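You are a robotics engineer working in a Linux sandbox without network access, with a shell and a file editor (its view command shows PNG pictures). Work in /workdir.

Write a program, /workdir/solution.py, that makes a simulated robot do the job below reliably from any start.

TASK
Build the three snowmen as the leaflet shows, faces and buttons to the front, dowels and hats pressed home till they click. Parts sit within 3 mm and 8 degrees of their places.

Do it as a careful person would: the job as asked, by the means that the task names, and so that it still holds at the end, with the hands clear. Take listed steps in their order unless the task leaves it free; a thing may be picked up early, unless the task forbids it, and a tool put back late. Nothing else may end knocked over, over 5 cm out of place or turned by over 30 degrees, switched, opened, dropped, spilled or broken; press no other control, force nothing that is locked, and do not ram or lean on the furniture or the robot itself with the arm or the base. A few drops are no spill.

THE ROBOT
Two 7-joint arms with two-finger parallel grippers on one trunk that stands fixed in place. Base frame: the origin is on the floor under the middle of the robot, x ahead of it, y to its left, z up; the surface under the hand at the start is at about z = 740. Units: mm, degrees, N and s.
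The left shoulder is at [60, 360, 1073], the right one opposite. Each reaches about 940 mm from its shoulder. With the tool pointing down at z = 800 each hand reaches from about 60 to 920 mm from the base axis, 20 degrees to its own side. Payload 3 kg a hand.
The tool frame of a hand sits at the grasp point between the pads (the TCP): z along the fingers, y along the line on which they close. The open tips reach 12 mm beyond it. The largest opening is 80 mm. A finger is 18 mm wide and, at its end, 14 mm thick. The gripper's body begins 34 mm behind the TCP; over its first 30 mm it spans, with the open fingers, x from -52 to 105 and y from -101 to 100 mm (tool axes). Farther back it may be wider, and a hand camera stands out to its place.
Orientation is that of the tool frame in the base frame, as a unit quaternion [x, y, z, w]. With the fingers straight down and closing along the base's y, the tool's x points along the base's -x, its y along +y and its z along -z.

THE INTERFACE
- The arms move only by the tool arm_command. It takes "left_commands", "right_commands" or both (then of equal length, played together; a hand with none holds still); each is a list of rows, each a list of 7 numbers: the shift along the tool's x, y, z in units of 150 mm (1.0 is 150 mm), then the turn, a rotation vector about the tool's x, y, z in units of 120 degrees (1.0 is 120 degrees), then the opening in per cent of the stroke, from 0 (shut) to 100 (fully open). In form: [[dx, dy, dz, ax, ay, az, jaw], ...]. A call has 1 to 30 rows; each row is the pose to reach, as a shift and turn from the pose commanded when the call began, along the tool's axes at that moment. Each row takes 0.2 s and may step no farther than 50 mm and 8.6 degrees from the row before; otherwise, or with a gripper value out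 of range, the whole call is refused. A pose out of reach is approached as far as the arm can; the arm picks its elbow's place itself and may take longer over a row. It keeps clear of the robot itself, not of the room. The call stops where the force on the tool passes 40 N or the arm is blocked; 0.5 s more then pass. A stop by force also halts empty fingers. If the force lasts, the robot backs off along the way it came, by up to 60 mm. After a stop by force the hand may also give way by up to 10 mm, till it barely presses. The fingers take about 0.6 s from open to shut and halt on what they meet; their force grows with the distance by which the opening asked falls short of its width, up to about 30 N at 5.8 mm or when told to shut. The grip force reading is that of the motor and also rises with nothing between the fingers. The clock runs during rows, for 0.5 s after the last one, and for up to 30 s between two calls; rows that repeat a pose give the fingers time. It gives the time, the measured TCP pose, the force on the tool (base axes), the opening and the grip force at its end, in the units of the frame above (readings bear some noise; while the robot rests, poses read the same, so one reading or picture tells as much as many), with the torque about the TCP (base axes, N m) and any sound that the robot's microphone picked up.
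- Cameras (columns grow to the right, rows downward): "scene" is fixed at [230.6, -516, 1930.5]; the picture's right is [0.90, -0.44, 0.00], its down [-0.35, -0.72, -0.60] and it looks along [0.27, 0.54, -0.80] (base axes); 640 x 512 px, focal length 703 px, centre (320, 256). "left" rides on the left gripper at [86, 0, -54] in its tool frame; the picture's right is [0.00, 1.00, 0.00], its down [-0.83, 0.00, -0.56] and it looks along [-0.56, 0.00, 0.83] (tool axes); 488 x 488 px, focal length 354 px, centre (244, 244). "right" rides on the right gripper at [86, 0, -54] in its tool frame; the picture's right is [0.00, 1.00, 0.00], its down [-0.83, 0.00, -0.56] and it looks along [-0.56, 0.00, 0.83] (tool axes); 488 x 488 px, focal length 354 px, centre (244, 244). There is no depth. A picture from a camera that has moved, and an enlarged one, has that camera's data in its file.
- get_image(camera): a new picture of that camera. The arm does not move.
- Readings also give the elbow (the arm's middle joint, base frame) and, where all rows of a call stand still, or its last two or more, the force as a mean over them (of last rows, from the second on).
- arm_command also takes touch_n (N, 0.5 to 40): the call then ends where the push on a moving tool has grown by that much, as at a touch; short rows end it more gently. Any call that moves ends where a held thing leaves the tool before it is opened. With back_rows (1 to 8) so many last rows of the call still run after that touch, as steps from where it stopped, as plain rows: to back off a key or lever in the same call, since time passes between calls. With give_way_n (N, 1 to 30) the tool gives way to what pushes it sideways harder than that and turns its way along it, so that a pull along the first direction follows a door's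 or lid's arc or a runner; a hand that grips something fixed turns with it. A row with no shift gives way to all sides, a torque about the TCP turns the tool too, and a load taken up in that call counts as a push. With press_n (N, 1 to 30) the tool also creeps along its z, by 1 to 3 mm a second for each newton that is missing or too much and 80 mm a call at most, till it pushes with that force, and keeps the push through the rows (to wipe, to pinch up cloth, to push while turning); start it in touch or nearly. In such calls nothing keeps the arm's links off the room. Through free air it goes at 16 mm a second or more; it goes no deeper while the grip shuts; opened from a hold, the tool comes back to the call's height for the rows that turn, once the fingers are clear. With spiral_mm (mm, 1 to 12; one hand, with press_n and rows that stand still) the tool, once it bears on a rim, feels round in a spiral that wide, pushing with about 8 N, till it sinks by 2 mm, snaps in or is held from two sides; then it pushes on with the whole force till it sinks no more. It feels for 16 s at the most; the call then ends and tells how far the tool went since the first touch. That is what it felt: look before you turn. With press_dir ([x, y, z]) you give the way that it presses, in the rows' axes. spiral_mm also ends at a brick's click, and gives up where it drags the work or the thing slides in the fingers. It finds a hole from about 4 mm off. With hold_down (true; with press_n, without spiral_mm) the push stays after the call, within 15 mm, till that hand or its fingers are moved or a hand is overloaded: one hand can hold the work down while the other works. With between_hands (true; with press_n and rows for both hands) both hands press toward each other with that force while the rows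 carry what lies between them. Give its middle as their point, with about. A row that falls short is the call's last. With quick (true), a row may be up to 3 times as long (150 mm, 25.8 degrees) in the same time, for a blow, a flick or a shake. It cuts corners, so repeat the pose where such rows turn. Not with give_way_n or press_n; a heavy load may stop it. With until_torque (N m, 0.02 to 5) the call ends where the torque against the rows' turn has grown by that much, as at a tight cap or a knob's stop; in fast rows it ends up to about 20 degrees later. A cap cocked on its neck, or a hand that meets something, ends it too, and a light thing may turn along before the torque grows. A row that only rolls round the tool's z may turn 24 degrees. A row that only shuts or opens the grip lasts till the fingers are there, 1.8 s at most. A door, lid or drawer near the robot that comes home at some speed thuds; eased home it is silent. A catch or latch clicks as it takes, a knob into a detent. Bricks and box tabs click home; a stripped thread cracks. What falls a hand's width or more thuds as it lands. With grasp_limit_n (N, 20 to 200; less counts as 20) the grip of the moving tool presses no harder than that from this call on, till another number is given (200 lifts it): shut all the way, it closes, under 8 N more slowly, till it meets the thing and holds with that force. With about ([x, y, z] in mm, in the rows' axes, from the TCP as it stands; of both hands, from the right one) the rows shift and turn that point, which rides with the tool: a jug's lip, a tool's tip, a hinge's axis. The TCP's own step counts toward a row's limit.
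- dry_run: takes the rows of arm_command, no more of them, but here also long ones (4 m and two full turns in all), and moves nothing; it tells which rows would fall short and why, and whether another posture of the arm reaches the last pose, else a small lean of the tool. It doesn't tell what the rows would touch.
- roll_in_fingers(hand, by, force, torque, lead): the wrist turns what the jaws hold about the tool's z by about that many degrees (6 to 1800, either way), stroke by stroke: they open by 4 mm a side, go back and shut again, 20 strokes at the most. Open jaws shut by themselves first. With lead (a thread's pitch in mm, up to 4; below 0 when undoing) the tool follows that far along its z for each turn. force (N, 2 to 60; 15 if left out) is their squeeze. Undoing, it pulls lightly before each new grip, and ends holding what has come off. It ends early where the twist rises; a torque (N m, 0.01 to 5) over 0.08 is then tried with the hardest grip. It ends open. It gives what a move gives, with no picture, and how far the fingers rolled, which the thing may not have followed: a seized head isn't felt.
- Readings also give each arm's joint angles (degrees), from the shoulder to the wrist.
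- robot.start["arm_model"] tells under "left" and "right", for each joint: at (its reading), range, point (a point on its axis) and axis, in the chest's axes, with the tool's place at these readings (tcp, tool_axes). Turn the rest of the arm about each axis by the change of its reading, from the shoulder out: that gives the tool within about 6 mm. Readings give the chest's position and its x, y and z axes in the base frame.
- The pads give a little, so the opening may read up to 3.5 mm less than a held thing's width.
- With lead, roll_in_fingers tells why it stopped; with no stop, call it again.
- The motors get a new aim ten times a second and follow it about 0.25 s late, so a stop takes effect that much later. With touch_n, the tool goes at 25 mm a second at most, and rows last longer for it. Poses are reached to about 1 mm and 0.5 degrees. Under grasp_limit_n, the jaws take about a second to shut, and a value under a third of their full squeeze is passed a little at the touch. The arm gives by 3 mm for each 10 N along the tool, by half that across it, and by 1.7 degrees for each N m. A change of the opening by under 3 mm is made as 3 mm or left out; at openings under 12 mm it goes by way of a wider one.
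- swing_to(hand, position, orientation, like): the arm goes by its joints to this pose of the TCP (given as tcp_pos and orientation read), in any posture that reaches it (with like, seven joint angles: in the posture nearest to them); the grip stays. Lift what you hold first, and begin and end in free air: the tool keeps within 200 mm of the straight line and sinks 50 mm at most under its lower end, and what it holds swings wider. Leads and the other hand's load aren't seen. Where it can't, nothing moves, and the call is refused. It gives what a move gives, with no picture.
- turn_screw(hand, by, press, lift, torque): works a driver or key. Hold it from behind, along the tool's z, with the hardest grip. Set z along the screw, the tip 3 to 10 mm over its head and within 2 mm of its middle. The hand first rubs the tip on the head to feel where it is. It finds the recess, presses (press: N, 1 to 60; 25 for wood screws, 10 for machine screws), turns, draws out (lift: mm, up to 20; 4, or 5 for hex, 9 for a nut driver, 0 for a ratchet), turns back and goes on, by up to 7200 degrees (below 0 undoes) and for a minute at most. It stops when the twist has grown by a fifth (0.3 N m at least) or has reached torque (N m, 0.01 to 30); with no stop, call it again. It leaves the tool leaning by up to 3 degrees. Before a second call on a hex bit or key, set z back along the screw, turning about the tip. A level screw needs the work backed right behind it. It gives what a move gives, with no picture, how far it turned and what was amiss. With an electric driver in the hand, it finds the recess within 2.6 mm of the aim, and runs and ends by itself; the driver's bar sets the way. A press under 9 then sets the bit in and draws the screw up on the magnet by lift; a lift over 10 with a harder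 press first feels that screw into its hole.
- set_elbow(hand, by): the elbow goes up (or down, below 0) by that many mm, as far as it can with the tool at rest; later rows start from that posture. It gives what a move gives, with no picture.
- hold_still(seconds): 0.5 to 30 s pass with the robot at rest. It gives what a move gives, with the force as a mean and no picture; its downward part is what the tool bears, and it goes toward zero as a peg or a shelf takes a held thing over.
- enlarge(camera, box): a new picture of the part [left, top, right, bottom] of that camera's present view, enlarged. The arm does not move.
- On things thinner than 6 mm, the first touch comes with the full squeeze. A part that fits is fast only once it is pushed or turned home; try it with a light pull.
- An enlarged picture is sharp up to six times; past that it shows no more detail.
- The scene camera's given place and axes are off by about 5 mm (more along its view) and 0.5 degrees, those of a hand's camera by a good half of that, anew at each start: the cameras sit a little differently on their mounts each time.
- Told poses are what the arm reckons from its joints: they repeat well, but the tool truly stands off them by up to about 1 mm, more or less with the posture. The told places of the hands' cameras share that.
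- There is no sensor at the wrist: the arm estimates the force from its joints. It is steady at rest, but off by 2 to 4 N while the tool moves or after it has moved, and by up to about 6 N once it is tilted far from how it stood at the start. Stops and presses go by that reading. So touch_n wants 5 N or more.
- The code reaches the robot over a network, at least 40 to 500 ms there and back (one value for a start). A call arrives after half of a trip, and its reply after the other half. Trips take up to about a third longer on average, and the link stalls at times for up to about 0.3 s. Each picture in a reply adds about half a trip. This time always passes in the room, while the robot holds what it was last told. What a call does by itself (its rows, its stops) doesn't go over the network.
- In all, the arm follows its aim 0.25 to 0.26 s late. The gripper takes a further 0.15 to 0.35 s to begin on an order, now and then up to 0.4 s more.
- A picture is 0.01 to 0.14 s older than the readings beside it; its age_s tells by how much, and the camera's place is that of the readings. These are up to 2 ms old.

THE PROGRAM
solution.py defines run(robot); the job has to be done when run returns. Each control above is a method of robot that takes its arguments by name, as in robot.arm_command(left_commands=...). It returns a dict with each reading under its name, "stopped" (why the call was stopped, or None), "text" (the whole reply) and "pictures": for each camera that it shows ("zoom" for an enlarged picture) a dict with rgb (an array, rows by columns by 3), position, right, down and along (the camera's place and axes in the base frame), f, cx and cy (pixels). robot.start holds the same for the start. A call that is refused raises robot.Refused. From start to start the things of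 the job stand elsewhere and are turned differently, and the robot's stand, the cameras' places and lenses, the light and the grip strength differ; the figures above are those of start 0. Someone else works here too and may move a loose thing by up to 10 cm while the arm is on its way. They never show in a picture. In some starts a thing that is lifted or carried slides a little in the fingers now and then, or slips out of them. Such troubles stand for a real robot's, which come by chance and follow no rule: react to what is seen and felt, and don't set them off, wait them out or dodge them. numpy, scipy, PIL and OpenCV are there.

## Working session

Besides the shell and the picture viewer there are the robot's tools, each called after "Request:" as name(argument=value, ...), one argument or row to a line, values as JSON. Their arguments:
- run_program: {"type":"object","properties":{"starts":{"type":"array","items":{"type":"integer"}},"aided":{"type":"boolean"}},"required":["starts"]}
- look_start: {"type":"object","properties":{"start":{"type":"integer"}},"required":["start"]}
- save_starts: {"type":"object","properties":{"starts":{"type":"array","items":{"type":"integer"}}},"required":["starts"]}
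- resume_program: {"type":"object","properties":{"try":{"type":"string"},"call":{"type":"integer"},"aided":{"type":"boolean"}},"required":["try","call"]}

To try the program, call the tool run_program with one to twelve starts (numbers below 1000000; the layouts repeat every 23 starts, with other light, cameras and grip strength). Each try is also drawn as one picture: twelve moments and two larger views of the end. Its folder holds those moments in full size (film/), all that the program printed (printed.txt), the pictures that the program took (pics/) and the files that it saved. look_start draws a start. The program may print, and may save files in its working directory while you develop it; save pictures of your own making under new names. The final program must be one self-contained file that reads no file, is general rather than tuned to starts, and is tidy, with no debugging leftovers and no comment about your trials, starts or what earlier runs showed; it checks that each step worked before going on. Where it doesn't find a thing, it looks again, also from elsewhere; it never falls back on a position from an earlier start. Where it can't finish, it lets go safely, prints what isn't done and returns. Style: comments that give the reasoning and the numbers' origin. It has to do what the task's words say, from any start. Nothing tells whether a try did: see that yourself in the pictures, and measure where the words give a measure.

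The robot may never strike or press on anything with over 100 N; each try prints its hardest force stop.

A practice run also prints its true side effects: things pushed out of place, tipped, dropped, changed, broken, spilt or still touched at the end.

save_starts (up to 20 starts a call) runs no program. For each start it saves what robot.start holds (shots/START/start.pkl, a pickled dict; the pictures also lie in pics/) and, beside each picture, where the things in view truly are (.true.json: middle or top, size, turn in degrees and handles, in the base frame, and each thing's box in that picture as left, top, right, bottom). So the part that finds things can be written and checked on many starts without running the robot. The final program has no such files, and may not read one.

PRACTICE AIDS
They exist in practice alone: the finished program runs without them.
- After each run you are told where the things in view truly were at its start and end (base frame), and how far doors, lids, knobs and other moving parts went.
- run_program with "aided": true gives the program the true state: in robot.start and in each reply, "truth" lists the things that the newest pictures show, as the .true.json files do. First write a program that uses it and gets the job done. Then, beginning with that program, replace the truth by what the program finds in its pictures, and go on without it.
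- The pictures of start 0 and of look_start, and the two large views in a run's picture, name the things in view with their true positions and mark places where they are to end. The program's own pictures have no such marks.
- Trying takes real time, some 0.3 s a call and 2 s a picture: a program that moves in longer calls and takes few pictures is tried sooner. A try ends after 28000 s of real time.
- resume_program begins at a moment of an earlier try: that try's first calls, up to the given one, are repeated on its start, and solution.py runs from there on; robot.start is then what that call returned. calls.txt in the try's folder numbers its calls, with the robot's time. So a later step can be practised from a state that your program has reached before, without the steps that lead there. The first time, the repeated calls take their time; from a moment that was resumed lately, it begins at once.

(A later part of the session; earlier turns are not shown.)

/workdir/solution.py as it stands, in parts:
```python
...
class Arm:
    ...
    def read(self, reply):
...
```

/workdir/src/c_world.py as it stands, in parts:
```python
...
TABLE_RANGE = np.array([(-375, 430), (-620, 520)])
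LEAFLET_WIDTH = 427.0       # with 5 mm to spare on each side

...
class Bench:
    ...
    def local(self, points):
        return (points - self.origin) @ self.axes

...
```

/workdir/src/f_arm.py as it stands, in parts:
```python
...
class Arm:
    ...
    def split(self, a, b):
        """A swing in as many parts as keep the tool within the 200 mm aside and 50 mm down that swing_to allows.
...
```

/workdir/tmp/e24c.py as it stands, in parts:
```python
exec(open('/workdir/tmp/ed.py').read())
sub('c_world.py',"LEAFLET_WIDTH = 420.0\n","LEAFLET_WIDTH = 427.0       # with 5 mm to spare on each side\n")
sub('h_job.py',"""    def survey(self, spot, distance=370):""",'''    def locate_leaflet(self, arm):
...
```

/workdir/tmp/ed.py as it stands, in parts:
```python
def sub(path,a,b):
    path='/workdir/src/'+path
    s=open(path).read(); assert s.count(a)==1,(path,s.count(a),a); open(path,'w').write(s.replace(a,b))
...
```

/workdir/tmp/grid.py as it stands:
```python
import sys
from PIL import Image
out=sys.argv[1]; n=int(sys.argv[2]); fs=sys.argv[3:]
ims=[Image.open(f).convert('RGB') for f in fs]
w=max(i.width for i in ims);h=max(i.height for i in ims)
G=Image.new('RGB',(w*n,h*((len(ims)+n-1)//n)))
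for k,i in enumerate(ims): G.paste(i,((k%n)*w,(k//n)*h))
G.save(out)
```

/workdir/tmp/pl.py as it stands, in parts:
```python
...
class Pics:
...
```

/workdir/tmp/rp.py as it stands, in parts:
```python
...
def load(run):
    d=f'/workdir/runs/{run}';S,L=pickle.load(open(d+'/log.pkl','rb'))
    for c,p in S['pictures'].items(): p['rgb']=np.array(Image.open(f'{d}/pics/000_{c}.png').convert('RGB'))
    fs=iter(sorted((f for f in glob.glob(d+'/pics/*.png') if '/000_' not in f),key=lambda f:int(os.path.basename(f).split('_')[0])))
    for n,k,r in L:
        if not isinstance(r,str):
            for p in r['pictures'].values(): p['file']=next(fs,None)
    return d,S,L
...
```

View /workdir/tmp/g.png

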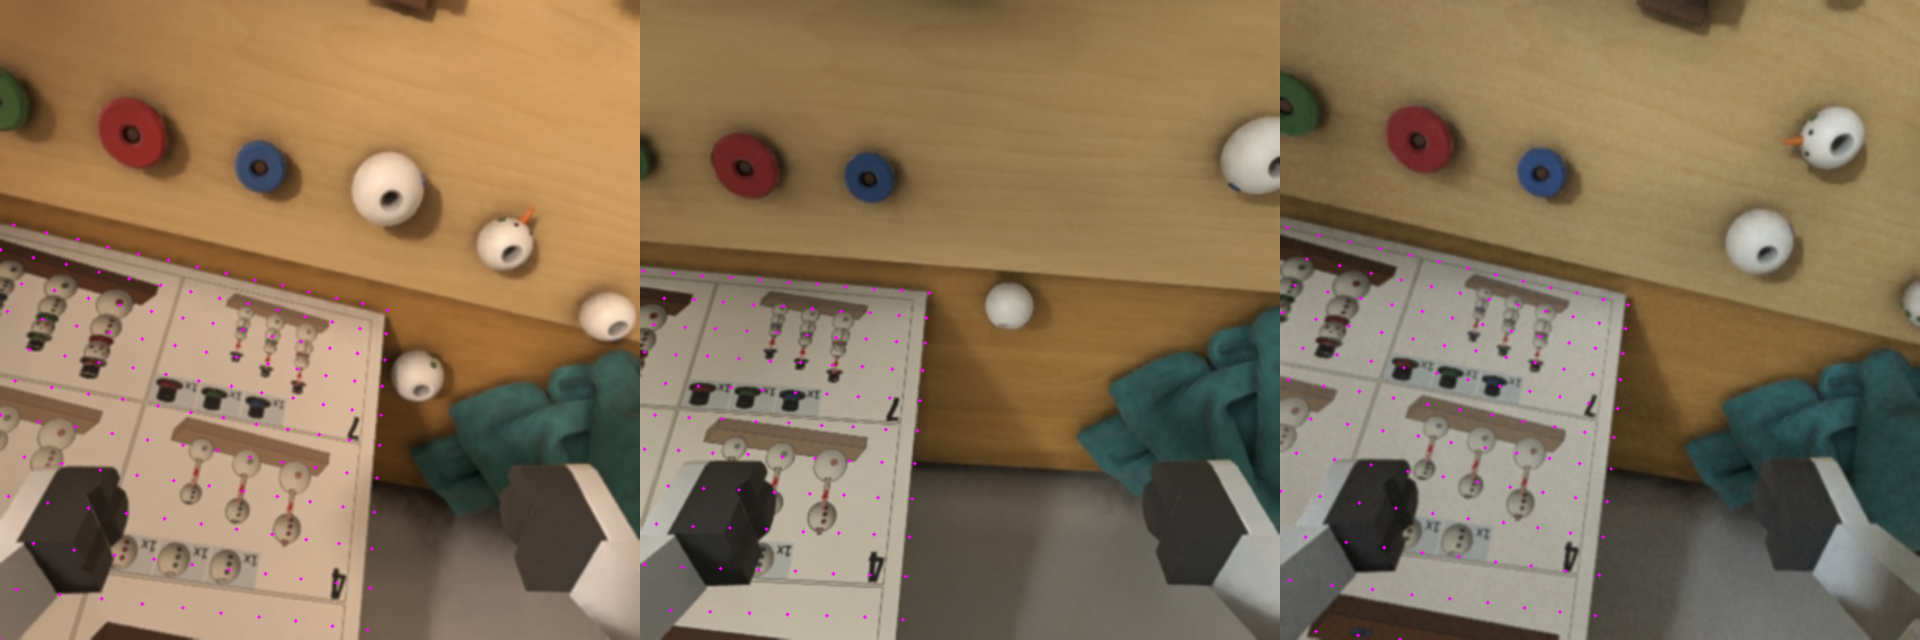

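```bash
cd /workdir; python3 - <<'EOF'
exec(open('/workdir/tmp/ed.py').read())
sub('c_world.py',"# with 5 mm to spare on each side","# an A3 sheet, and a little to spare")
EOF
rm -rf src_024; cp -r src src_024; ./mk.sh; awk 'length>120' solution.py
```

```text
unused: [] ['misses', 'clearness', 'fitted']
2324 solution.py
```

Request:
run_program(
  starts=[1057,1039],
)

```text
start 1057: the program ran to its end; ended at 1215 s after 792 calls; force stops 1, the hardest at 40 N; side effects: none; picture: runs/034_start1057/film.png
truly, at the start (base frame, mm): red buttoned ball middle [756.0, 693.0, 765.0], turned 153.0 degrees; red buttoned belly middle [419.0, 359.0, 760.0], turned -165.0 degrees; red scarf ring middle [745.0, 226.0, 760.0], turned -90.0 degrees; red cheeked head middle [634.0, 684.0, 756.0], turned 2.0 degrees; green buttoned ball middle [592.0, 434.0, 770.0], turned -84.0 degrees; green buttoned belly middle [871.0, 441.0, 757.0], turned 76.0 degrees; green scarf ring middle [745.0, 156.0, 760.0], turned -90.0 degrees; green cheeked head middle [747.0, 451.0, 763.0], turned -104.0 degrees; blue buttoned ball middle [737.0, 368.0, 767.0], turned -147.0 degrees; blue buttoned belly middle [783.0, 543.0, 764.0], turned 128.0 degrees; blue scarf ring middle [745.0, 296.0, 760.0], turned -90.0 degrees; blue cheeked head middle [502.0, 549.0, 761.0], turned 63.0 degrees; red tipped dowel middle [745.0, -94.0, 830.0], turned -90.0 degrees; red banded hat middle [615.0, -134.0, 762.0], turned -90.0 degrees; green tipped dowel middle [745.0, -154.0, 822.0], turned -90.0 degrees; green banded hat middle [577.0, 26.0, 761.0], turned 105.0 degrees
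truly, at the end (base frame, mm): red buttoned ball middle [601.0, 310.0, 794.0], turned -91.0 degrees; red buttoned belly middle [601.0, 310.0, 839.0], turned -89.0 degrees; red scarf ring middle [600.0, 310.0, 863.0], turned -43.0 degrees; red cheeked head middle [595.0, 310.0, 883.0], turned -90.0 degrees; green buttoned ball middle [601.0, 220.0, 790.0], turned -91.0 degrees; green buttoned belly middle [600.0, 220.0, 828.0], turned -90.0 degrees; green scarf ring middle [600.0, 220.0, 850.0], turned -111.0 degrees; green cheeked head middle [595.0, 220.0, 868.0], turned -90.0 degrees; blue buttoned ball middle [600.0, 137.0, 787.0], turned -92.0 degrees; blue buttoned belly middle [600.0, 137.0, 819.0], turned -91.0 degrees; blue scarf ring middle [600.0, 137.0, 837.0], turned -101.0 degrees; blue cheeked head middle [595.0, 137.0, 854.0], turned -90.0 degrees; red banded hat middle [601.0, 310.0, 913.0], turned -15.0 degrees; green banded hat middle [600.0, 220.0, 894.0], turned 128.0 degrees; blue banded hat middle [599.0, 138.0, 877.0], turned -57.0 degrees; stock room door middle [635.0, -568.0, 999.0], turned to 92.0 degrees (shut 0.0, open 100.0)
truly, parts that move: stock room door turns from 0 (shut) to 100 (open) degrees: 92 at the start, 92 to 92 on the way, 92 at the end
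The blue ball: it is no longer where it was
The green head: it does not go in
The red hat: the snowman leans
The green hat: the snowman leans
The green hat: the snowman leans
The blue hat: the snowman leans
All three snowmen are built.

start 1039: the program ran to its end; ended at 1337 s after 706 calls; force stops 0; side effects: none; picture: runs/034_start1039/film.png
truly, at the start (base frame, mm): red buttoned ball middle [744.0, 545.0, 774.0], turned 101.0 degrees; red buttoned belly middle [615.0, 438.0, 769.0], turned -17.0 degrees; red scarf ring middle [795.0, 126.0, 760.0], turned -90.0 degrees; red cheeked head middle [782.0, 344.0, 765.0], turned 105.0 degrees; green buttoned ball middle [539.0, 503.0, 770.0], turned 137.0 degrees; green buttoned belly middle [826.0, 513.0, 766.0], turned 160.0 degrees; green scarf ring middle [795.0, 56.0, 760.0], turned -90.0 degrees; green cheeked head middle [693.0, 350.0, 763.0], turned 62.0 degrees; blue buttoned ball middle [884.0, 348.0, 758.0], turned -75.0 degrees; blue buttoned belly middle [710.0, 421.0, 764.0], turned -52.0 degrees; blue scarf ring middle [795.0, 196.0, 760.0], turned -90.0 degrees; blue cheeked head middle [581.0, 367.0, 761.0], turned -168.0 degrees; red tipped dowel middle [795.0, -194.0, 830.0], turned -90.0 degrees; red banded hat middle [665.0, -234.0, 762.0], turned -90.0 degrees; green tipped dowel middle [795.0, -254.0, 822.0], turned -90.0 degrees; green banded hat middle [645.0, -84.0, 761.0], turned -90.0 degrees
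truly, at the end (base frame, mm): red buttoned ball middle [650.0, 211.0, 794.0], turned -90.0 degrees; red buttoned belly middle [650.0, 210.0, 839.0], turned -90.0 degrees; red scarf ring middle [650.0, 211.0, 863.0], turned -128.0 degrees; red cheeked head middle [644.0, 211.0, 883.0], turned -92.0 degrees; green buttoned ball middle [650.0, 121.0, 790.0], turned -90.0 degrees; green buttoned belly middle [650.0, 121.0, 828.0], turned -91.0 degrees; green scarf ring middle [649.0, 121.0, 850.0], turned 167.0 degrees; green cheeked head middle [644.0, 121.0, 868.0], turned -91.0 degrees; blue buttoned ball middle [650.0, 38.0, 787.0], turned -91.0 degrees; blue buttoned belly middle [649.0, 38.0, 819.0], turned -91.0 degrees; blue scarf ring middle [649.0, 38.0, 837.0], turned -97.0 degrees; blue cheeked head middle [644.0, 39.0, 854.0], turned -90.0 degrees; red banded hat middle [650.0, 211.0, 913.0], turned -33.0 degrees; green banded hat middle [650.0, 122.0, 894.0], turned -49.0 degrees; blue banded hat middle [650.0, 39.0, 877.0], turned -53.0 degrees; stock room door middle [685.0, -668.0, 999.0], turned to 92.0 degrees (shut 0.0, open 100.0)
truly, parts that move: stock room door turns from 0 (shut) to 100 (open) degrees: 92 at the start, 92 to 92 on the way, 92 at the end
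The red hat: the snowman leans
The green hat: the snowman leans
The blue hat: the snowman leans
The green hat: the snowman leans
The blue hat: the snowman leans
All three snowmen are built.
```

```bash
cd /workdir; ls runs/034_start1057; grep -n -i "force\b\|stopped" runs/034_start1057/calls.txt | head; head -c 600 runs/034_start1057/calls.txt; echo; grep -n -i "stop" runs/032_start1057/calls.txt | head -5
```

```text
calls.txt
film
film.png
pics
printed.txt
solution.py
1 1.7 s swing_to
2 4.5 s swing_to
3 4.6 s enlarge
4 6.3 s swing_to
5 7.6 s swing_to
6 7.7 s enlarge
7 9.4 s swing_to
8 11.0 s swing_to
9 11.1 s enlarge
10 12.8 s swing_to
11 14.3 s swing_to
12 14.4 s enlarge
13 16.2 s swing_to
14 17.7 s swing_to
15 17.8 s get_image
16 19.1 s swing_to
17 20.3 s swing_to
18 20.4 s get_image
19 22.1 s swing_to
20 22.2 s get_image
21 24.9 s swing_to
22 25.0 s get_image
23 26.9 s swing_to
24 27.0 s get_image
25 30.7 s swing_to
26 32.9 s swing_to
27 34.3 s swing_to
28 35.6 s swing_to
29 37.0 s swing_to
30 37.1 s enlarge
31 39.4 s swing_to
32 40.7 s swing_to
33 40.8 
```

```bash
cd /workdir; cat src/f_arm.py | sed -n 1,280p
```

```text
# ---------------------------------------------------------------- one arm

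class Trouble(Exception):
    """A step went wrong; the job looks again and tries anew."""


class Arm:
    """Moves one arm clear of the bench, and takes pictures with its camera."""

    # Starting postures for the search: three elbow swivels, both wrist bends, three rolls of the hand.
    SEEDS = np.array([(-swivel, 20, swivel, 115, bend, 50, roll)
                      for swivel in (-35, 0, 35) for bend in (-50, 50) for roll in (-165, -45, 75)], float)

    def __init__(self, robot, side, bench):
        self.robot, self.side, self.bench = robot, side, bench
        start = robot.start
        self.chain = Chain(start['arm_model'][side], start['chest position'], start['chest axes'])
        self.limbs = self.limb_spheres()
        self.other = None
        self.mount, self.white = np.zeros(6), NEUTRAL       # the camera's errors, till it is calibrated
        self.held = self.hold = None        # the thing in the fingers, and its pose in the tool frame
        self.pick = self.meant = None       # where it was taken, and the hold that was planned
        self.jaw = self.gripped = WIDEST    # the opening asked for, and that read at the last grasp
        self.shunned = np.zeros((0, 7))     # postures that couldn't be got to, or that have led to a bump
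        self.read(start)
        self.aim = self.p, self.R

    def limb_spheres(self):
        """Spheres round the links, as (link, spheres in the model's posture); sizes from pictures."""
        points, axes = self.chain.points, self.chain.axes
        shoulder, bend, elbow, wrist, flange = points[[1, 2, 3, 5, 6]]
        forearm = axes[4] * np.sign(axes[4] @ (wrist - elbow))
        back = -self.chain.tool_axes[:, 2]
        return [(2, np.array([(*shoulder + (bend - shoulder) * share, 65) for share in (0.5, 0.75, 1)])),
                (3, np.array([(*elbow + side * axes[3], 62) for side in (-50, 50)]
                             + [(*wrist - run * forearm, 62) for run in (240, 310, 380)])),
                (4, np.array([(*wrist - run * forearm - side * axes[5], 50)
                              for run, side in ((0, 0), (0, 75), (80, 75), (160, 50))])),
                (5, np.array([(*flange + run * back, 50) for run in (70, 115)]))]

    def spheres(self, q):
        R, t = self.chain.links(q)
        return np.concatenate([carried(balls, t[:, link], R[:, link]) for link, balls in self.limbs], axis=1)

    def body(self):
        """Spheres round the whole arm as it stands now."""
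        hand = np.array([(0, y, -70, 50) for y in (-65, 0, 65)] + [(0, 0, -15, 55), (85, 0, -65, 30)], float)
        return np.vstack([self.spheres(self.q)[0], carried(hand, self.p, self.R)])

    def read(self, reply):
        self.p = np.array(reply[self.side + '_tcp_pos'], float)
        self.R = Rotation.from_quat(reply[self.side + '_orientation']).as_matrix()
        self.q = np.array(reply[self.side + '_joint angles'], float)
        self.width, self.squeeze = reply[self.side + '_grip_width'], reply[self.side + '_finger_force']
        if self.held:
            self.held.p, self.held.R = self.p + self.R @ self.hold[0], self.R @ self.hold[1]
        return reply

    def has_lost(self):
        """The fingers close further once a hard part has left them; a soft one pushes back with about 2 N."""
        return self.squeeze < 0.55 if self.held.shape.is_soft else self.width < self.gripped / 2

    # ---- planning

    def limb_room(self, q):
        """Clearance of the links, less 15 mm since the elbow doesn't follow the plan exactly."""
        balls, others = self.spheres(q), np.vstack([TRUNK, self.other.body(), self.bench.balls([self.held])])
        return np.minimum(self.bench.room(balls), between(balls, others)) - 15

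    def clearance(self, q):
        """Clearance of the whole arm and what it holds, in each posture."""
        p, R = self.chain.tool(q)
        hand = carried(np.array([(0, y, -60, 75) for y in (-50, 50)], float), p, R)
        least = [self.limb_room(q), between(hand, np.vstack([TRUNK, self.other.body()])),
                 self.bench.hand_room(p, R, max(self.jaw, self.width), [self.held])]
        if self.held:
            balls = carried(carried(self.held.shape.balls, *self.hold), p, R)
            least += [self.bench.room(balls), between(balls, self.bench.balls([self.held]))]
        return np.min(least, axis=0)

    def reaches(self, p, R):
        """A quick first test of tool poses, by the wrist, which lies 207 mm behind the TCP.

        It has to be within the 807 mm that the arm's links add up to, and clear of the furniture.
        """
        wrist = p - 207 * R[..., 2]
        room = np.min([box.distance(self.bench.local(wrist)) for box in self.bench.obstacles], axis=0)
        return (np.linalg.norm(wrist - self.chain.points[1], axis=-1) < 800) & (room > 60)

    def postures(self, p, R, way=()):
        """For each tool pose: a posture that reaches it, and its cost (inf if there is none).

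        With `way`, a list of shifts from the poses, the tool has to pass all these places in straight
        moves, and the posture is that at the last. The cost is seconds of travel plus a toll for strained joints.
        """
        chain = self.chain
        wrist = p - 207 * R[:, :, 2] - chain.points[1]
        heading = np.degrees(np.arctan2(wrist[:, 1], wrist[:, 0])) * chain.axes[0, 2]
        seeds = self.SEEDS + heading[:, None, None] * np.eye(7)[0]
        seeds = np.concatenate([seeds, np.broadcast_to(self.q, (len(p), 1, 7))], axis=1)
        pose = np.repeat(np.nonzero(self.reaches(p, R))[0], seeds.shape[1])
        q, toll = seeds[np.unique(pose)].reshape(-1, 7), np.zeros(len(pose))
        best, cost = np.zeros((len(p), 7)), np.full(len(p), np.inf)
        for i, shift in enumerate([0, *way]):
            if not len(q):
                return best, cost
            q, miss = chain.solve(q, (p + shift)[pose], R[pose], 6 if i else 24, keep=6 if i else 9)
            pose, q, toll = (values[miss < 1] for values in (pose, q, toll))
            if len(q):
                room = self.limb_room(q)
                margin = np.minimum(q - chain.low, chain.high - q)
                strain = (np.maximum(0, 25 - margin) ** 2).sum(axis=1) / 100
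                strain += np.maximum(0, 30 - room) / 15 + np.maximum(0, 8 - room)
                toll = np.maximum(toll, strain)
                pose, q, toll = (values[room > 0] for values in (pose, q, toll))
        # Postures near the seeds' plain one keep the elbow up and the moves between them short.
        total = toll + np.abs(q - self.q).max(axis=1, initial=0) / 40 + (np.abs(q[:, 2]) + np.abs(q[:, 4]) / 2) / 60
        total += np.maximum(0, np.abs(q[:, 2]) - 75) / 4 + 40 * (cdist(q, self.shunned, 'chebyshev') < 14).sum(axis=1)
        for i in np.argsort(-total):
            best[pose[i]], cost[pose[i]] = q[i], total[i]
        return best, cost

    def swing_room(self, a, b):
        """Least clearance while the joints go straight from a to b, but for that near a tight start or end."""
        q = np.linspace(a, b, 3 + int(np.abs(b - a).max() / 2))     # 2 degrees move the hand by up to 30 mm
        room = self.clearance(q)
        at_ends, tight = room[[0, -1]], np.minimum(room[1:], room[:-1]) < 30
        if room.min() > 0 and tight.any():
            finer = np.linspace(q[:-1][tight], q[1:][tight], 5)[1:4].reshape(-1, 7)
            q, room = np.vstack([q, finer]), np.append(room, self.clearance(finer))
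        # The arm strays from the line by next to nothing at its ends, and the more the farther from them.
        due = (at_ends - 1.5 + 0.5 * cdist(q, [a, b], 'chebyshev')).min(axis=1)
        return room[room < due].min(initial=FAR)

    def detours(self, goal, spread, random):
        """Postures at both ends of a swing and in between, with the tool raised and moved aside by chance."""
        shares = np.vstack([np.zeros((8, 7)), np.ones((8, 7)), random.uniform(0.1, 0.9, (16, 7))])
        q = self.q + (goal - self.q) * shares
        p, R = self.chain.tool(q)
        p += random.normal(0, spread, p.shape) + random.uniform(20, 240, (len(p), 1)) * Z
        return self.chain.solve(q + random.normal(0, spread / 8, q.shape), p, R, 8, keep=6)[0]

    def route(self, goal, refused=()):
        """The quickest chain of free swings to a posture. Where it finds none, it tries wider and passes closer."""
        random = np.random.default_rng(len(refused))
        nodes, rooms = np.array([self.q, goal]), {}
        for spread, margin in (0, 22), (20, 22), (50, 22), (70, 16), (90, 11), (90, 7), (120, 4):
            if spread:
                nodes = np.vstack([nodes, self.detours(goal, spread, random)])
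            room = self.clearance(nodes)
            seconds = 1.5 + cdist(nodes, nodes, 'chebyshev') / 40       # as timed: 40 degrees a second
            seconds[2 + np.nonzero(room[2:] < margin)[0]] = np.inf
            for ends in refused:
                start, end = cdist(ends, nodes, 'chebyshev') < 4
                seconds[np.ix_(end, start)] = np.inf
            # Only the swings of the best chain so far are tested; 60 tests take about a second.
            for _ in range(60):
                before = dijkstra(seconds, indices=1, return_predecessors=True)[1]
                if before[0] < 0:
                    break
                path = [0]
                while path[-1] != 1:
                    path.append(before[path[-1]])
                for a, b in zip(path, path[1:]):
                    if (a, b) not in rooms:
                        rooms[a, b] = self.swing_room(nodes[a], nodes[b])
                    if rooms[a, b] < margin:
                        seconds[b, a] = np.inf
                        break
                else:
                    return [q for a, b in zip(path, path[1:]) for q in self.split(nodes[a], nodes[b])]
        self.shun(goal)
        raise Trouble('no free way for the arm')

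    def split(self, a, b):
        """A swing in as many parts as keep the tool within the 200 mm aside and 50 mm down that swing_to allows.

        The robot may also change the tool's lean evenly and not as the joints would; the two have to be alike.
        """
        p, R = self.chain.tool(np.linspace(a, b, 15))
        aside = np.linalg.norm(p - np.linspace(p[0], p[-1], 15), axis=1).max()
        down = p[[0, -1], 2].min() - p[:, 2].min()
        if aside < 170 and down < 35 and angle(R[:, 2], np.linspace(R[0, 2], R[-1, 2], 15)).max() < 4:
            return [b]
        return self.split(a, (a + b) / 2) + self.split((a + b) / 2, b)

    # ---- moving

    def swing(self, goal):
        """Goes through free air to a posture, by another way if the robot refuses one."""
        refused = []
        while len(refused) < 4:
            for q in self.route(goal, refused):
                before = self.q
                try:
                    stopped = self.swing_straight(q)
                except self.robot.Refused:
                    refused.append([before, q])
                    break
                if stopped and 'left the tool' not in stopped:
                    # It has met something unknown, and backs off the way it came.
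                    self.shun(goal)
                    with suppress(self.robot.Refused):
                        self.swing_straight(before)
                if stopped:
                    raise Trouble(stopped)
            else:
                return
        self.shun(goal)
        raise Trouble('the robot refuses the way')

    def swing_straight(self, q):
        """Returns why the move was stopped, if it was."""
        (p,), (R,) = self.chain.tool(q)
        reply = self.read(self.robot.swing_to(hand=self.side, position=p.tolist(), like=q.tolist(),
                                              orientation=Rotation.from_matrix(R).as_quat().tolist()))
        self.aim = (self.p, self.R) if reply['stopped'] else (p, R)
        return reply['stopped']

    def hang_at(self, place):
        """Brings the hand to a place, its fingers down and its camera toward the trunk."""
        if np.linalg.norm(self.p - place) > 10:
            (q,), (cost,) = self.postures(np.array([place], float), hand_axes([180], [0]))
            if np.isinf(cost):
                raise Trouble(f'the {self.side} arm cannot get out of the way')
            self.swing(q)

    def shun(self, q):
        self.shunned = np.vstack([self.shunned, q])

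    def line(self, p, R=None, pace=30.0, jaw=None, **options):
        """Goes straight to a pose by `pace` mm a row at most, there sets the opening if one is given."""
        p0, R0 = self.aim
        R = R0 if R is None else R
        shift, spin = (p - p0) @ R0, turn_between(R0, R) @ R0
        count = int(min(np.ceil(max(np.linalg.norm(shift) / pace, np.linalg.norm(spin) / 6)), 29))
        steps = [((i + 1) / count, self.jaw) for i in range(count)]
        if jaw is not None or not steps:
            self.jaw = self.jaw if jaw is None else min(jaw, WIDEST)
            steps.append((1, self.jaw))
        rows = [[*(share * shift / 150).tolist(), *(share * spin / 120).tolist(), 100 * float(opening) / WIDEST]
                for share, opening in steps]
        reply = self.read(self.robot.arm_command(**{self.side + '_commands': rows}, **options))
        # Rows count from the pose last commanded; a stop or a press makes that the pose reached.
        self.aim = (self.p, self.R) if reply['stopped'] or 'press_n' in options else (p, R)
        return reply

    def feel(self, p, R=None, force=7, pace=30.0):
        """Goes straight toward a pose till it meets something.

        The force reading jumps by some newtons as a move begins, so a stop far from the goal is tried again.
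        """
        last = np.inf
        while True:
            reply = self.line(p, R, pace, touch_n=force)
            left = np.linalg.norm(self.p - p)
            if not reply['stopped'] or left < 3 or left > last - 1.5 or 'left the tool' in reply['stopped']:
                return reply
            last = left

    def holding(self, p, R):
        """The tool's pose when the part that it holds has this one."""
        tool = R @ self.hold[1].T
        return p - tool @ self.hold[0], tool

    def grip(self, jaw):
        return self.line(self.aim[0], jaw=jaw)

    def pinch(self, width):
        """Grips a soft part with about 2 N. Where the fingers overshoot or press too little, they try again."""
        for share in 0.91, 0.895, 0.895, 0.88:
            replies = [self.grip(jaw) for jaw in (width + 1, share * width, share * width)]
            if self.width > (share - 0.01) * width and self.squeeze > 1.4 and not replies[-1]['stopped']:
                return

    # ---- looking

    def view(self, point=None, radius=None):
```

```bash
cd /workdir; cat runs/034_start1057/printed.txt; python3 - <<'EOF'
exec(open('/workdir/tmp/pl.py').read())
P=Pics('034_start1057');b=P.bench
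for f in P.fs:
    n=int(f.split('_')[0])
    if 150<n<420:
        j=json.load(open(P.d+f+'.json'));eye=np.array(j['position']);a=np.array(j['along'])
        t=eye+a*(770-eye[2])/a[2]
        print(f,np.round(b.local(eye)),np.round(b.local(t)[:2]),end=' | ')
EOF
```

```text
The blue ball: it is no longer where it was
The green head: it does not go in
The red hat: the snowman leans
The green hat: the snowman leans
The green hat: the snowman leans
The blue hat: the snowman leans
All three snowmen are built.
152_zoom [-78. 402. 848.] [-213.  401.] | 158_left [-208.  431.  920.] [-232.  444.] | 170_left [ -18.  114. 1048.] [ 32. 103.] | 181_zoom [-141.   86.  892.] [35. 87.] | 185_zoom [-149.  174.  854.] [ -8. 212.] | 189_left [-81. 260. 882.] [-18. 216.] | 197_left [-193.  -21.  874.] [-122.  -17.] | 207_zoom [-277. -136.  909.] [-170.  -27.] | 209_left [-161.  -20.  925.] [-121.   30.] | 217_left [ -59.   -8. 1053.] [59.  4.] | 229_zoom [-142.   -3.  889.] [29. -3.] | 234_zoom [ 63. 271. 850.] [133. 151.] | 238_left [124. 173. 923.] [120. 185.] | 243_zoom [-141.  -86.  885.] [ 23. -86.] | 248_zoom [108. 262. 906.] [254. 223.] | 250_zoom [-70. 209. 850.] [ 68. 210.] | 255_left [102. 195. 923.] [113. 189.] | 267_left [ -22.  -92. 1042.] [ -2. -86.] | 278_zoom [-141.  -86.  885.] [ 23. -86.] | 282_zoom [-141.   86.  893.] [33. 87.] | 287_zoom [-141.  -25.  910.] [-182.  124.] | 290_left [-183.  135.  924.] [-211.  193.] | 300_left [-182.  135.  820.] [-181.   15.] | 309_zoom [-236.  -15.  954.] [-183.   77.] | 315_zoom [-131.  267.  873.] [-177.   92.] | 320_left [-184.  -20.  814.] [-187.  130.] | 336_left [ -50.   99. 1047.] [32. 78.] | 346_zoom [-141.   87.  937.] [98. 87.] | 349_zoom [-141.   -3.  889.] [29. -3.] | 353_left [204. 297. 845.] [277. 227.] | 362_left [-163.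  389.  920.] [-200.  402.] | 370_zoom [-256.  305.  950.] [-205.  396.] | 376_zoom [-77. 328. 843.] [-186.  389.] | 380_left [-171.  396.  913.] [-159.  396.] | 390_left [-235.  230.  817.] [-206.  334.] | 398_zoom [-328.  219.  869.] [-233.  275.] | 401_zoom [-223.  424.  844.] [-222.  298.] | 404_left [-226.  367.  876.] [-229.  293.] | 411_left [ -18.  -18. 1041.] [ 29. -14.] | 
```

View /workdir/runs/034_start1057/film.png

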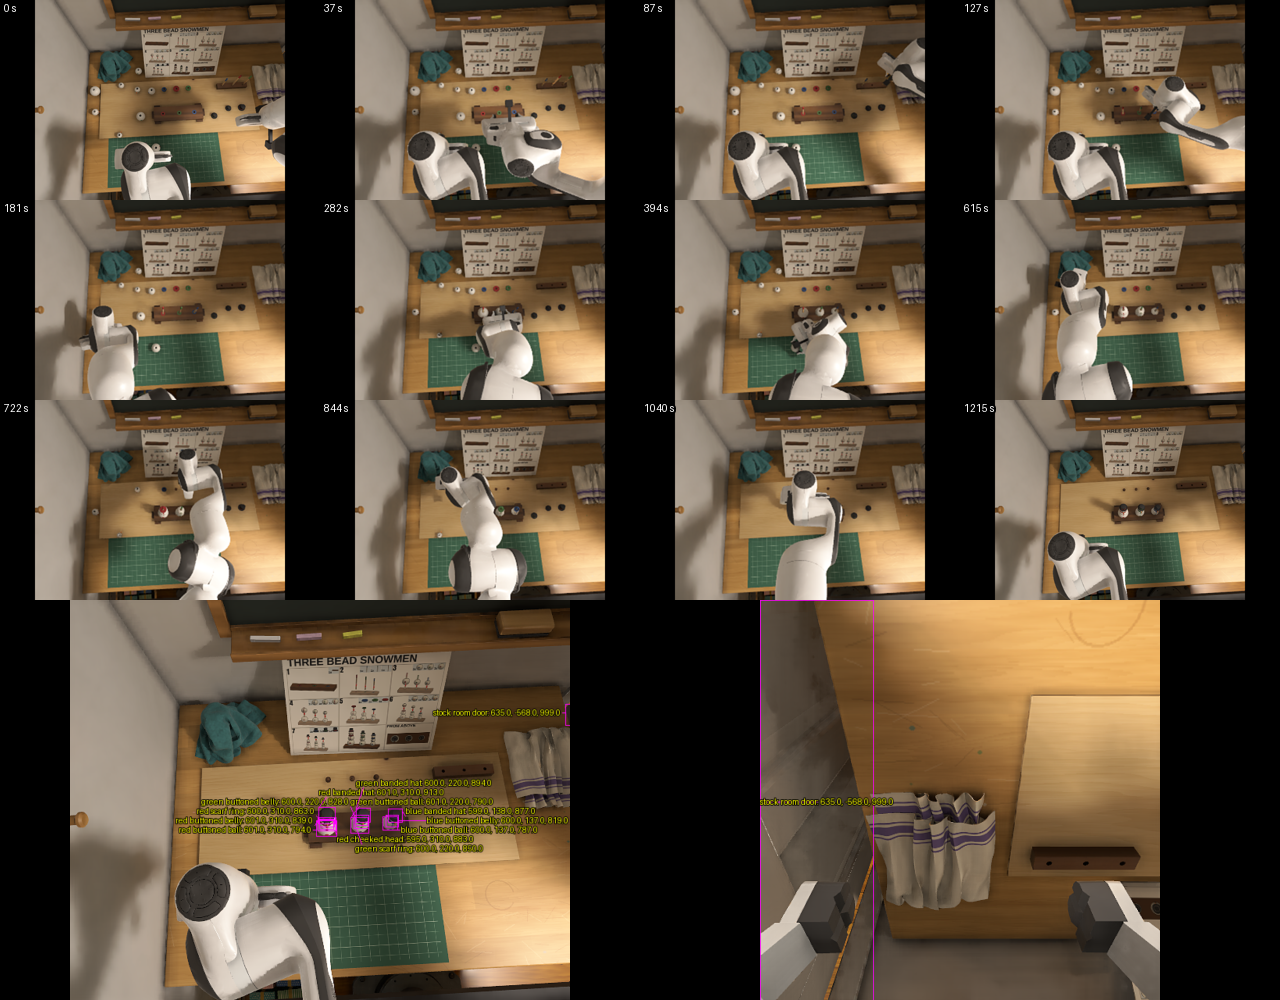

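```bash
cd /workdir; python3 - <<'EOF'
for run in ('034_start1057','032_start1057'):
    L=[l.split() for l in open('runs/%s/calls.txt'%run)]
    t=[0]+[float(l[1]) for l in L]
    def show(a,b): print(run,' '.join('%s:%s(%.1f)'%(l[0],l[3][:5],t[i+1]-t[i]) for i,l in enumerate(L) if a<=i+1<=b))
    show(48,128)
    if run[2]=='4': show(349,368)
EOF
cat runs/032_start1057/printed.txt; cat exp/dev.py | head -60; python3 tmp/grid.py tmp/g.png 2 runs/034_start1057/pics/353_left.png runs/034_start1057/pics/362_left.png
```

```text
034_start1057 48:get_i(0.1) 49:arm_c(1.0) 50:enlar(0.0) 51:arm_c(0.9) 52:arm_c(2.5) 53:arm_c(0.9) 54:arm_c(3.5) 55:arm_c(0.8) 56:arm_c(1.4) 57:arm_c(2.0) 58:swing(1.7) 59:swing(1.5) 60:get_i(0.1) 61:swing(2.5) 62:get_i(0.3) 63:arm_c(1.9) 64:arm_c(2.7) 65:arm_c(1.2) 66:arm_c(1.0) 67:swing(1.4) 68:swing(2.1) 69:get_i(0.1) 70:arm_c(1.9) 71:enlar(0.1) 72:arm_c(0.8) 73:arm_c(2.4) 74:arm_c(0.8) 75:arm_c(3.4) 76:arm_c(0.8) 77:arm_c(1.4) 78:arm_c(2.0) 79:swing(3.1) 80:get_i(0.1) 81:arm_c(2.3) 82:arm_c(2.7) 83:arm_c(1.2) 84:arm_c(1.0) 85:swing(1.3) 86:get_i(0.1) 87:arm_c(1.0) 88:enlar(0.1) 89:arm_c(0.9) 90:arm_c(2.3) 91:arm_c(0.8) 92:arm_c(3.4) 93:arm_c(0.9) 94:arm_c(1.6) 95:arm_c(1.8) 96:swing(2.8) 97:swing(1.8) 98:swing(1.7) 99:enlar(0.1) 100:swing(2.9) 101:enlar(0.1) 102:swing(1.3) 103:swing(1.7) 104:enlar(0.1) 105:swing(1.7) 106:enlar(0.1) 107:swing(1.3) 108:enlar(0.1) 109:swing(3.0) 110:get_i(0.1) 111:arm_c(1.4) 112:arm_c(2.7) 113:arm_c(1.7) 114:arm_c(1.0) 115:swing(2.7) 116:swing(1.8) 117:swing(1.8) 118:swing(1.8) 119:get_i(0.1) 120:arm_c(1.2) 121:arm_c(3.2) 122:arm_c(1.0) 123:arm_c(1.8) 124:swing(2.4) 125:swing(1.4) 126:swing(2.0) 127:enlar(0.1) 128:swing(3.4)
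034_start1057 349:arm_c(1.6) 350:swing(1.6) 351:swing(1.3) 352:enlar(0.1) 353:swing(2.3) 354:swing(1.8) 355:enlar(0.1) 356:swing(2.8) 357:swing(1.4) 358:get_i(0.1) 359:arm_c(1.5) 360:arm_c(2.8) 361:arm_c(1.7) 362:arm_c(1.0) 363:swing(2.7) 364:swing(1.4) 365:get_i(0.1) 366:arm_c(1.9) 367:arm_c(5.2) 368:arm_c(3.7)
032_start1057 48:arm_c(0.9) 49:arm_c(2.4) 50:arm_c(0.9) 51:arm_c(3.6) 52:arm_c(0.9) 53:arm_c(1.1) 54:arm_c(2.0) 55:swing(1.8) 56:swing(2.1) 57:get_i(0.0) 58:swing(3.5) 59:get_i(0.1) 60:arm_c(1.8) 61:arm_c(2.8) 62:arm_c(1.2) 63:arm_c(0.9) 64:swing(2.2) 65:swing(2.2) 66:get_i(0.1) 67:arm_c(1.2) 68:enlar(0.1) 69:arm_c(1.7) 70:arm_c(2.3) 71:arm_c(0.8) 72:arm_c(3.4) 73:arm_c(0.8) 74:arm_c(1.4) 75:arm_c(1.9) 76:swing(3.2) 77:get_i(0.2) 78:arm_c(2.2) 79:arm_c(2.8) 80:arm_c(1.2) 81:arm_c(1.0) 82:swing(1.3) 83:get_i(0.1) 84:arm_c(1.1) 85:enlar(0.1) 86:arm_c(0.9) 87:arm_c(2.4) 88:arm_c(0.8) 89:arm_c(3.1) 90:arm_c(0.8) 91:arm_c(1.8) 92:arm_c(1.8) 93:swing(2.7) 94:swing(1.9) 95:swing(1.7) 96:enlar(0.1) 97:swing(1.4) 98:swing(2.5) 99:enlar(0.1) 100:swing(1.9) 101:enlar(0.1) 102:swing(1.6) 103:enlar(0.3) 104:swing(1.6) 105:enlar(0.1) 106:swing(3.1) 107:swing(1.4) 108:get_i(0.1) 109:arm_c(1.4) 110:arm_c(2.8) 111:arm_c(1.8) 112:arm_c(1.1) 113:swing(2.8) 114:swing(1.8) 115:swing(1.3) 116:swing(1.5) 117:swing(1.0) 118:get_i(0.1) 119:arm_c(1.2) 120:arm_c(3.1) 121:arm_c(1.4) 122:arm_c(1.6) 123:swing(2.3) 124:swing(1.9) 125:swing(1.8) 126:swing(1.9) 127:swing(1.3) 128:swing(1.3)
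The red ball: stopped (left hand): the held thing left the tool; the commanded pose is now the measured one
The green ball: stopped (left hand): the held thing left the tool; the commanded pose is now the measured one
The green belly: the hand met something
The green belly: stopped (left hand): the force on the tool passed its limit at 40 N (the readings are from after the stop); the commanded pose is now the measured one
The green belly: the hand met something
The green belly: the hand met something
The red hat: the snowman leans
The blue hat: the snowman leans
The blue hat: the snowman leans
All three snowmen are built.

# ---- development wrapper
import pickle, traceback, time
np.set_printoptions(suppress=True,precision=1,linewidth=200)
LOG=[];LIMIT=[2200,14]
class Spy:
    def __init__(s,r): s.r=r; s.start=r.start; s.Refused=r.Refused; s.t=0; s.truth={}; s.note(r.start)
    def note(s,r):
        for t in r.get('truth') or []: s.truth[t['name']]=t
    def __getattr__(s,n):
        def f(**k):
            if s.t>LIMIT[0] or sum('TROUBLE' in l for l in DEV)>LIMIT[1]: raise RuntimeError('dev limit')
            try: r=getattr(s.r,n)(**k)
            except s.Refused as e:
                LOG.append((n,k,str(e))); note('   call',len(LOG),'REFUSED',e); raise
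            s.t=r.get('t',s.t); s.note(r)
            LOG.append((n,k,dict(r,pictures={c:{a:b for a,b in p.items() if a!='rgb'} for c,p in (r.get('pictures') or {}).items()})))
            ex=[l for l in r['text'].split('\n') if l.startswith('heard')]
            if r.get('stopped') or ex: note('   call',len(LOG),n,'stopped:',(r.get('stopped') or '')[:60],ex)
            return r
        return f
DEV=[]
def note(*a):
    s=' '.join(str(x) for x in a); DEV.append(s)
def wrap(cls,name,after=None):
    old=getattr(cls,name)
    def new(self,*a,**k):
        n0=len(LOG)
        try: r=old(self,*a,**k)
        except Trouble as e:
            note(f'[{n0}-{len(LOG)}] t{self.robot.t:.0f}',name,'TROUBLE',e); raise
        note(f'[{n0}-{len(LOG)}] t{self.robot.t:.0f}',name,after(self,r,*a,**k) if after else ''); return r
    setattr(cls,name,new)
def lean(R): return [int(round(x)) for x in(np.degrees(np.arctan2(R[1,0],R[0,0])),np.degrees(np.arctan2(R[2,0],-R[2,2])),90-angle(R[2],Y))]
def desc(j,t):
    s=f"{t.shape.name}{'' if t.named else '?'}{'' if t.oriented else '~'} {t.p} tilt {angle(t.R[:,2],Z):.1f} yaw {(np.degrees(np.arctan2(t.R[1,0],t.R[0,0]))+270)%360-180:.1f}"
    for n,x in j.robot.truth.items():
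        w=n.split()
        if w[0]==t.shape.colour and t.shape.kind in w: s+=f" | T {x['centre']} {x['tilt']} {x['yaw']}"
    return s
wrap(Job,'calibrate',lambda j,r,a:f'{a.mount.round(2).tolist()} {j.bench.origin} {j.bench.axes[1,0]*57.3:.2f} white {a.white}')
wrap(Job,'survey',lambda j,r,*a:'; '.join(f"{t.shape.name}{j.bench.local(t.p).round().astype(int).tolist()}" for t in j.bench.things if not t.built))
wrap(Job,'examine',lambda j,r,t:desc(j,t)+('' if t in j.bench.things else ' removed'))
wrap(Job,'grasp',lambda j,r,a,t,p:f'{t.shape.name} {a.side} {p.destination.__name__} cost {p.cost:.0f} {lean(p.pick.R)} hold {a.hold[0]} w {a.width}/{p.width}')
wrap(Job,'gauge_hold',lambda j,r,a,*x,**k:f'hold {a.hold[0]} axis {a.hold[1][:,2].round(3).tolist()} w {a.width} tool {lean(a.R)}')
wrap(Job,'sight_guide',lambda j,r,a,p:f'{r[0]} {r[1].round(3).tolist()}')
wrap(Job,'set_down',lambda j,r,a,g:'')
wrap(Job,'release',lambda j,r,*a:desc(j,r))
wrap(Job,'enter');wrap(Job,'lift');wrap(Job,'settle')
wrap(Job,'inspect',lambda j,r,t,a:desc(j,t)+f' high {t.p[2]-j.bench.seat(t.shape)[0][2]:.1f} {r}')
wrap(Job,'approach',lambda j,r,*a:f'cost {r.cost:.1f}')
wrap(Job,'lean_of',lambda j,r,t,a:desc(j,t)+f' lean {r:.1f}')
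wrap(Job,'build',lambda j,r,s:f'{s.name} {r}')
SNAP={}
_observe=observe
def observe(bench,view,held=None):
    SNAP[len(LOG)]=[(t.shape.kind,t.shape.colour,t.p.copy(),t.R.copy(),t.named,t.oriented,t.built,t.pixel,t.examined) for t in bench.things]
    _observe(bench,view,held)
_run=run
def run(robot):
```

View /workdir/tmp/g.png

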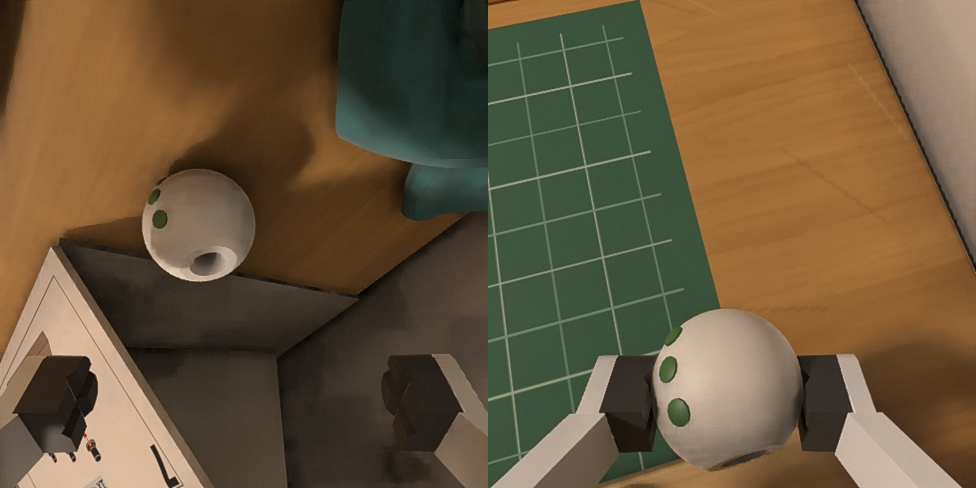

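```bash
cd /workdir; python3 - <<'EOF'
import os
run='034_start1057'
L=[l.split() for l in open('runs/%s/calls.txt'%run)]
t=[0]+[float(l[1]) for l in L]
fs=sorted((f[:-4] for f in os.listdir('runs/%s/pics'%run) if f.endswith('.png')),key=lambda f:int(f.split('_')[0]))
fs=[f for f in fs if not f.startswith('000')]
pc=[l[0] for l in L if l[3] in('enlarge','get_image')]
print(len(fs),len(pc),fs[:3],pc[:3])
m=dict(zip(pc,fs))
i0=int([k for k,v in m.items() if v=='349_zoom'][0])
print(' '.join('%s:%s(%.1f)'%(l[0],m.get(l[0],l[3][:5]),t[i+1]-t[i]) for i,l in enumerate(L) if i0<=i+1<=i0+22))
print()
print(' '.join('%s:%s(%.1f)'%(l[0],m.get(l[0],l[3][:5]),t[i+1]-t[i]) for i,l in enumerate(L) if 580<=i+1))
EOF
```

```text
156 156 ['003_zoom', '007_zoom', '010_zoom'] ['3', '6', '9']
306:349_zoom(0.1) 307:swing(13.6) 308:swing(1.9) 309:swing(2.0) 310:353_left(0.1) 311:arm_c(1.8) 312:arm_c(2.8) 313:arm_c(1.7) 314:arm_c(1.1) 315:swing(2.5) 316:swing(1.7) 317:swing(1.3) 318:362_left(0.1) 319:arm_c(1.2) 320:arm_c(3.0) 321:arm_c(1.1) 322:arm_c(1.5) 323:arm_c(1.9) 324:swing(1.6) 325:swing(1.2) 326:370_zoom(0.1) 327:swing(2.4) 328:swing(1.7)

580:swing(1.6) 581:636_left(0.0) 582:arm_c(1.8) 583:arm_c(2.8) 584:arm_c(1.2) 585:arm_c(1.0) 586:swing(1.9) 587:swing(1.2) 588:643_left(0.1) 589:arm_c(1.1) 590:arm_c(4.8) 591:arm_c(2.2) 592:arm_c(1.0) 593:arm_c(1.8) 594:swing(1.4) 595:swing(1.3) 596:651_zoom(0.1) 597:swing(2.0) 598:swing(1.4) 599:swing(1.6) 600:swing(1.7) 601:656_zoom(0.1) 602:swing(2.0) 603:swing(1.1) 604:swing(1.2) 605:swing(2.3) 606:661_zoom(0.1) 607:swing(3.1) 608:664_left(0.1) 609:arm_c(2.2) 610:arm_c(2.8) 611:arm_c(1.4) 612:arm_c(1.0) 613:swing(2.7) 614:swing(1.3) 615:671_left(0.1) 616:arm_c(1.3) 617:arm_c(6.4) 618:arm_c(1.5) 619:arm_c(1.4) 620:arm_c(2.0) 621:swing(1.7) 622:swing(1.4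) 623:swing(1.7) 624:swing(1.6) 625:681_zoom(0.1) 626:swing(1.8) 627:swing(1.6) 628:swing(1.5) 629:swing(1.6) 630:686_zoom(0.0) 631:swing(2.0) 632:swing(2.1) 633:689_right(0.1) 634:swing(2.3) 635:swing(1.8) 636:692_right(0.1) 637:swing(3.8) 638:swing(1.3) 639:696_right(0.1) 640:arm_c(2.1) 641:arm_c(2.8) 642:arm_c(1.2) 643:arm_c(1.0) 644:swing(2.0) 645:swing(2.7) 646:703_right(0.1) 647:arm_c(1.1) 648:arm_c(5.8) 649:arm_c(0.8) 650:arm_c(3.1) 651:arm_c(0.8) 652:arm_c(1.4) 653:arm_c(2.1) 654:swing(1.3) 655:712_zoom(0.1) 656:swing(1.4) 657:714_zoom(0.1) 658:swing(2.4) 659:swing(1.5) 660:swing(1.5) 661:swing(1.7) 662:swing(3.7) 663:720_left(0.0) 664:arm_c(1.8) 665:arm_c(2.8) 666:arm_c(1.2) 667:arm_c(0.8) 668:arm_c(0.8) 669:arm_c(1.2) 670:arm_c(2.0) 671:swing(1.8) 672:730_zoom(0.1) 673:swing(1.4) 674:732_zoom(0.1) 675:swing(2.8) 676:734_zoom(0.1) 677:swing(1.5) 678:swing(1.4) 679:swing(2.9) 680:738_right(0.1) 681:swing(2.3) 682:swing(1.8) 683:741_right(0.1) 684:swing(4.3) 685:743_right(0.1) 686:arm_c(1.8) 687:arm_c(2.8) 688:arm_c(1.2) 689:arm_c(1.1) 690:swing(1.6) 691:swing(2.0) 692:750_right(0.1) 693:arm_c(1.1) 694:arm_c(5.6) 695:arm_c(0.8) 696:arm_c(3.1) 697:arm_c(0.8) 698:arm_c(1.1) 699:arm_c(1.8) 700:swing(1.6) 701:759_zoom(0.1) 702:swing(1.4) 703:761_zoom(0.1) 704:swing(2.2) 705:swing(1.3) 706:swing(2.7) 707:swing(4.4) 708:767_left(0.1) 709:arm_c(1.8) 710:arm_c(2.8) 711:arm_c(1.0) 712:arm_c(0.7) 713:arm_c(0.8) 714:arm_c(1.4) 715:arm_c(2.0) 716:swing(1.9) 717:776_zoom(0.1) 718:swing(1.4) 719:778_zoom(0.1) 720:swing(3.7) 721:780_left(0.1) 722:arm_c(1.9) 723:arm_c(2.8) 724:arm_c(1.2) 725:arm_c(0.8) 726:arm_c(0.8) 727:arm_c(1.4) 728:arm_c(1.8) 729:swing(1.6) 730:789_zoom(0.0) 731:swing(1.6) 732:791_zoom(0.0) 733:swing(1.6) 734:swing(1.3) 735:swing(1.3) 736:swing(1.4) 737:796_zoom(0.0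) 738:swing(1.7) 739:swing(1.6) 740:swing(2.1) 741:800_right(0.1) 742:swing(2.4) 743:swing(1.9) 744:803_right(0.1) 745:swing(4.1) 746:805_right(0.1) 747:arm_c(1.6) 748:arm_c(2.8) 749:arm_c(1.2) 750:arm_c(1.1) 751:swing(1.8) 752:812_right(0.0) 753:arm_c(1.1) 754:arm_c(6.2) 755:arm_c(0.8) 756:arm_c(2.7) 757:arm_c(0.8) 758:arm_c(1.4) 759:arm_c(1.8) 760:swing(1.9) 761:821_zoom(0.1) 762:swing(1.5) 763:823_zoom(0.1) 764:swing(1.4) 765:swing(1.4) 766:swing(1.8) 767:swing(5.3) 768:828_left(0.1) 769:arm_c(2.3) 770:arm_c(3.0) 771:arm_c(1.1) 772:arm_c(0.8) 773:arm_c(0.8) 774:arm_c(1.4) 775:arm_c(1.8) 776:swing(1.7) 777:837_zoom(0.1) 778:swing(1.4) 779:839_zoom(0.1) 780:swing(1.7) 781:841_zoom(0.0) 782:swing(1.6) 783:843_zoom(0.1) 784:swing(1.4) 785:845_zoom(0.1) 786:swing(1.4) 787:847_zoom(0.1) 788:swing(1.3) 789:849_zoom(0.1) 790:swing(1.7) 791:851_zoom(0.0) 792:swing(3.2)
```

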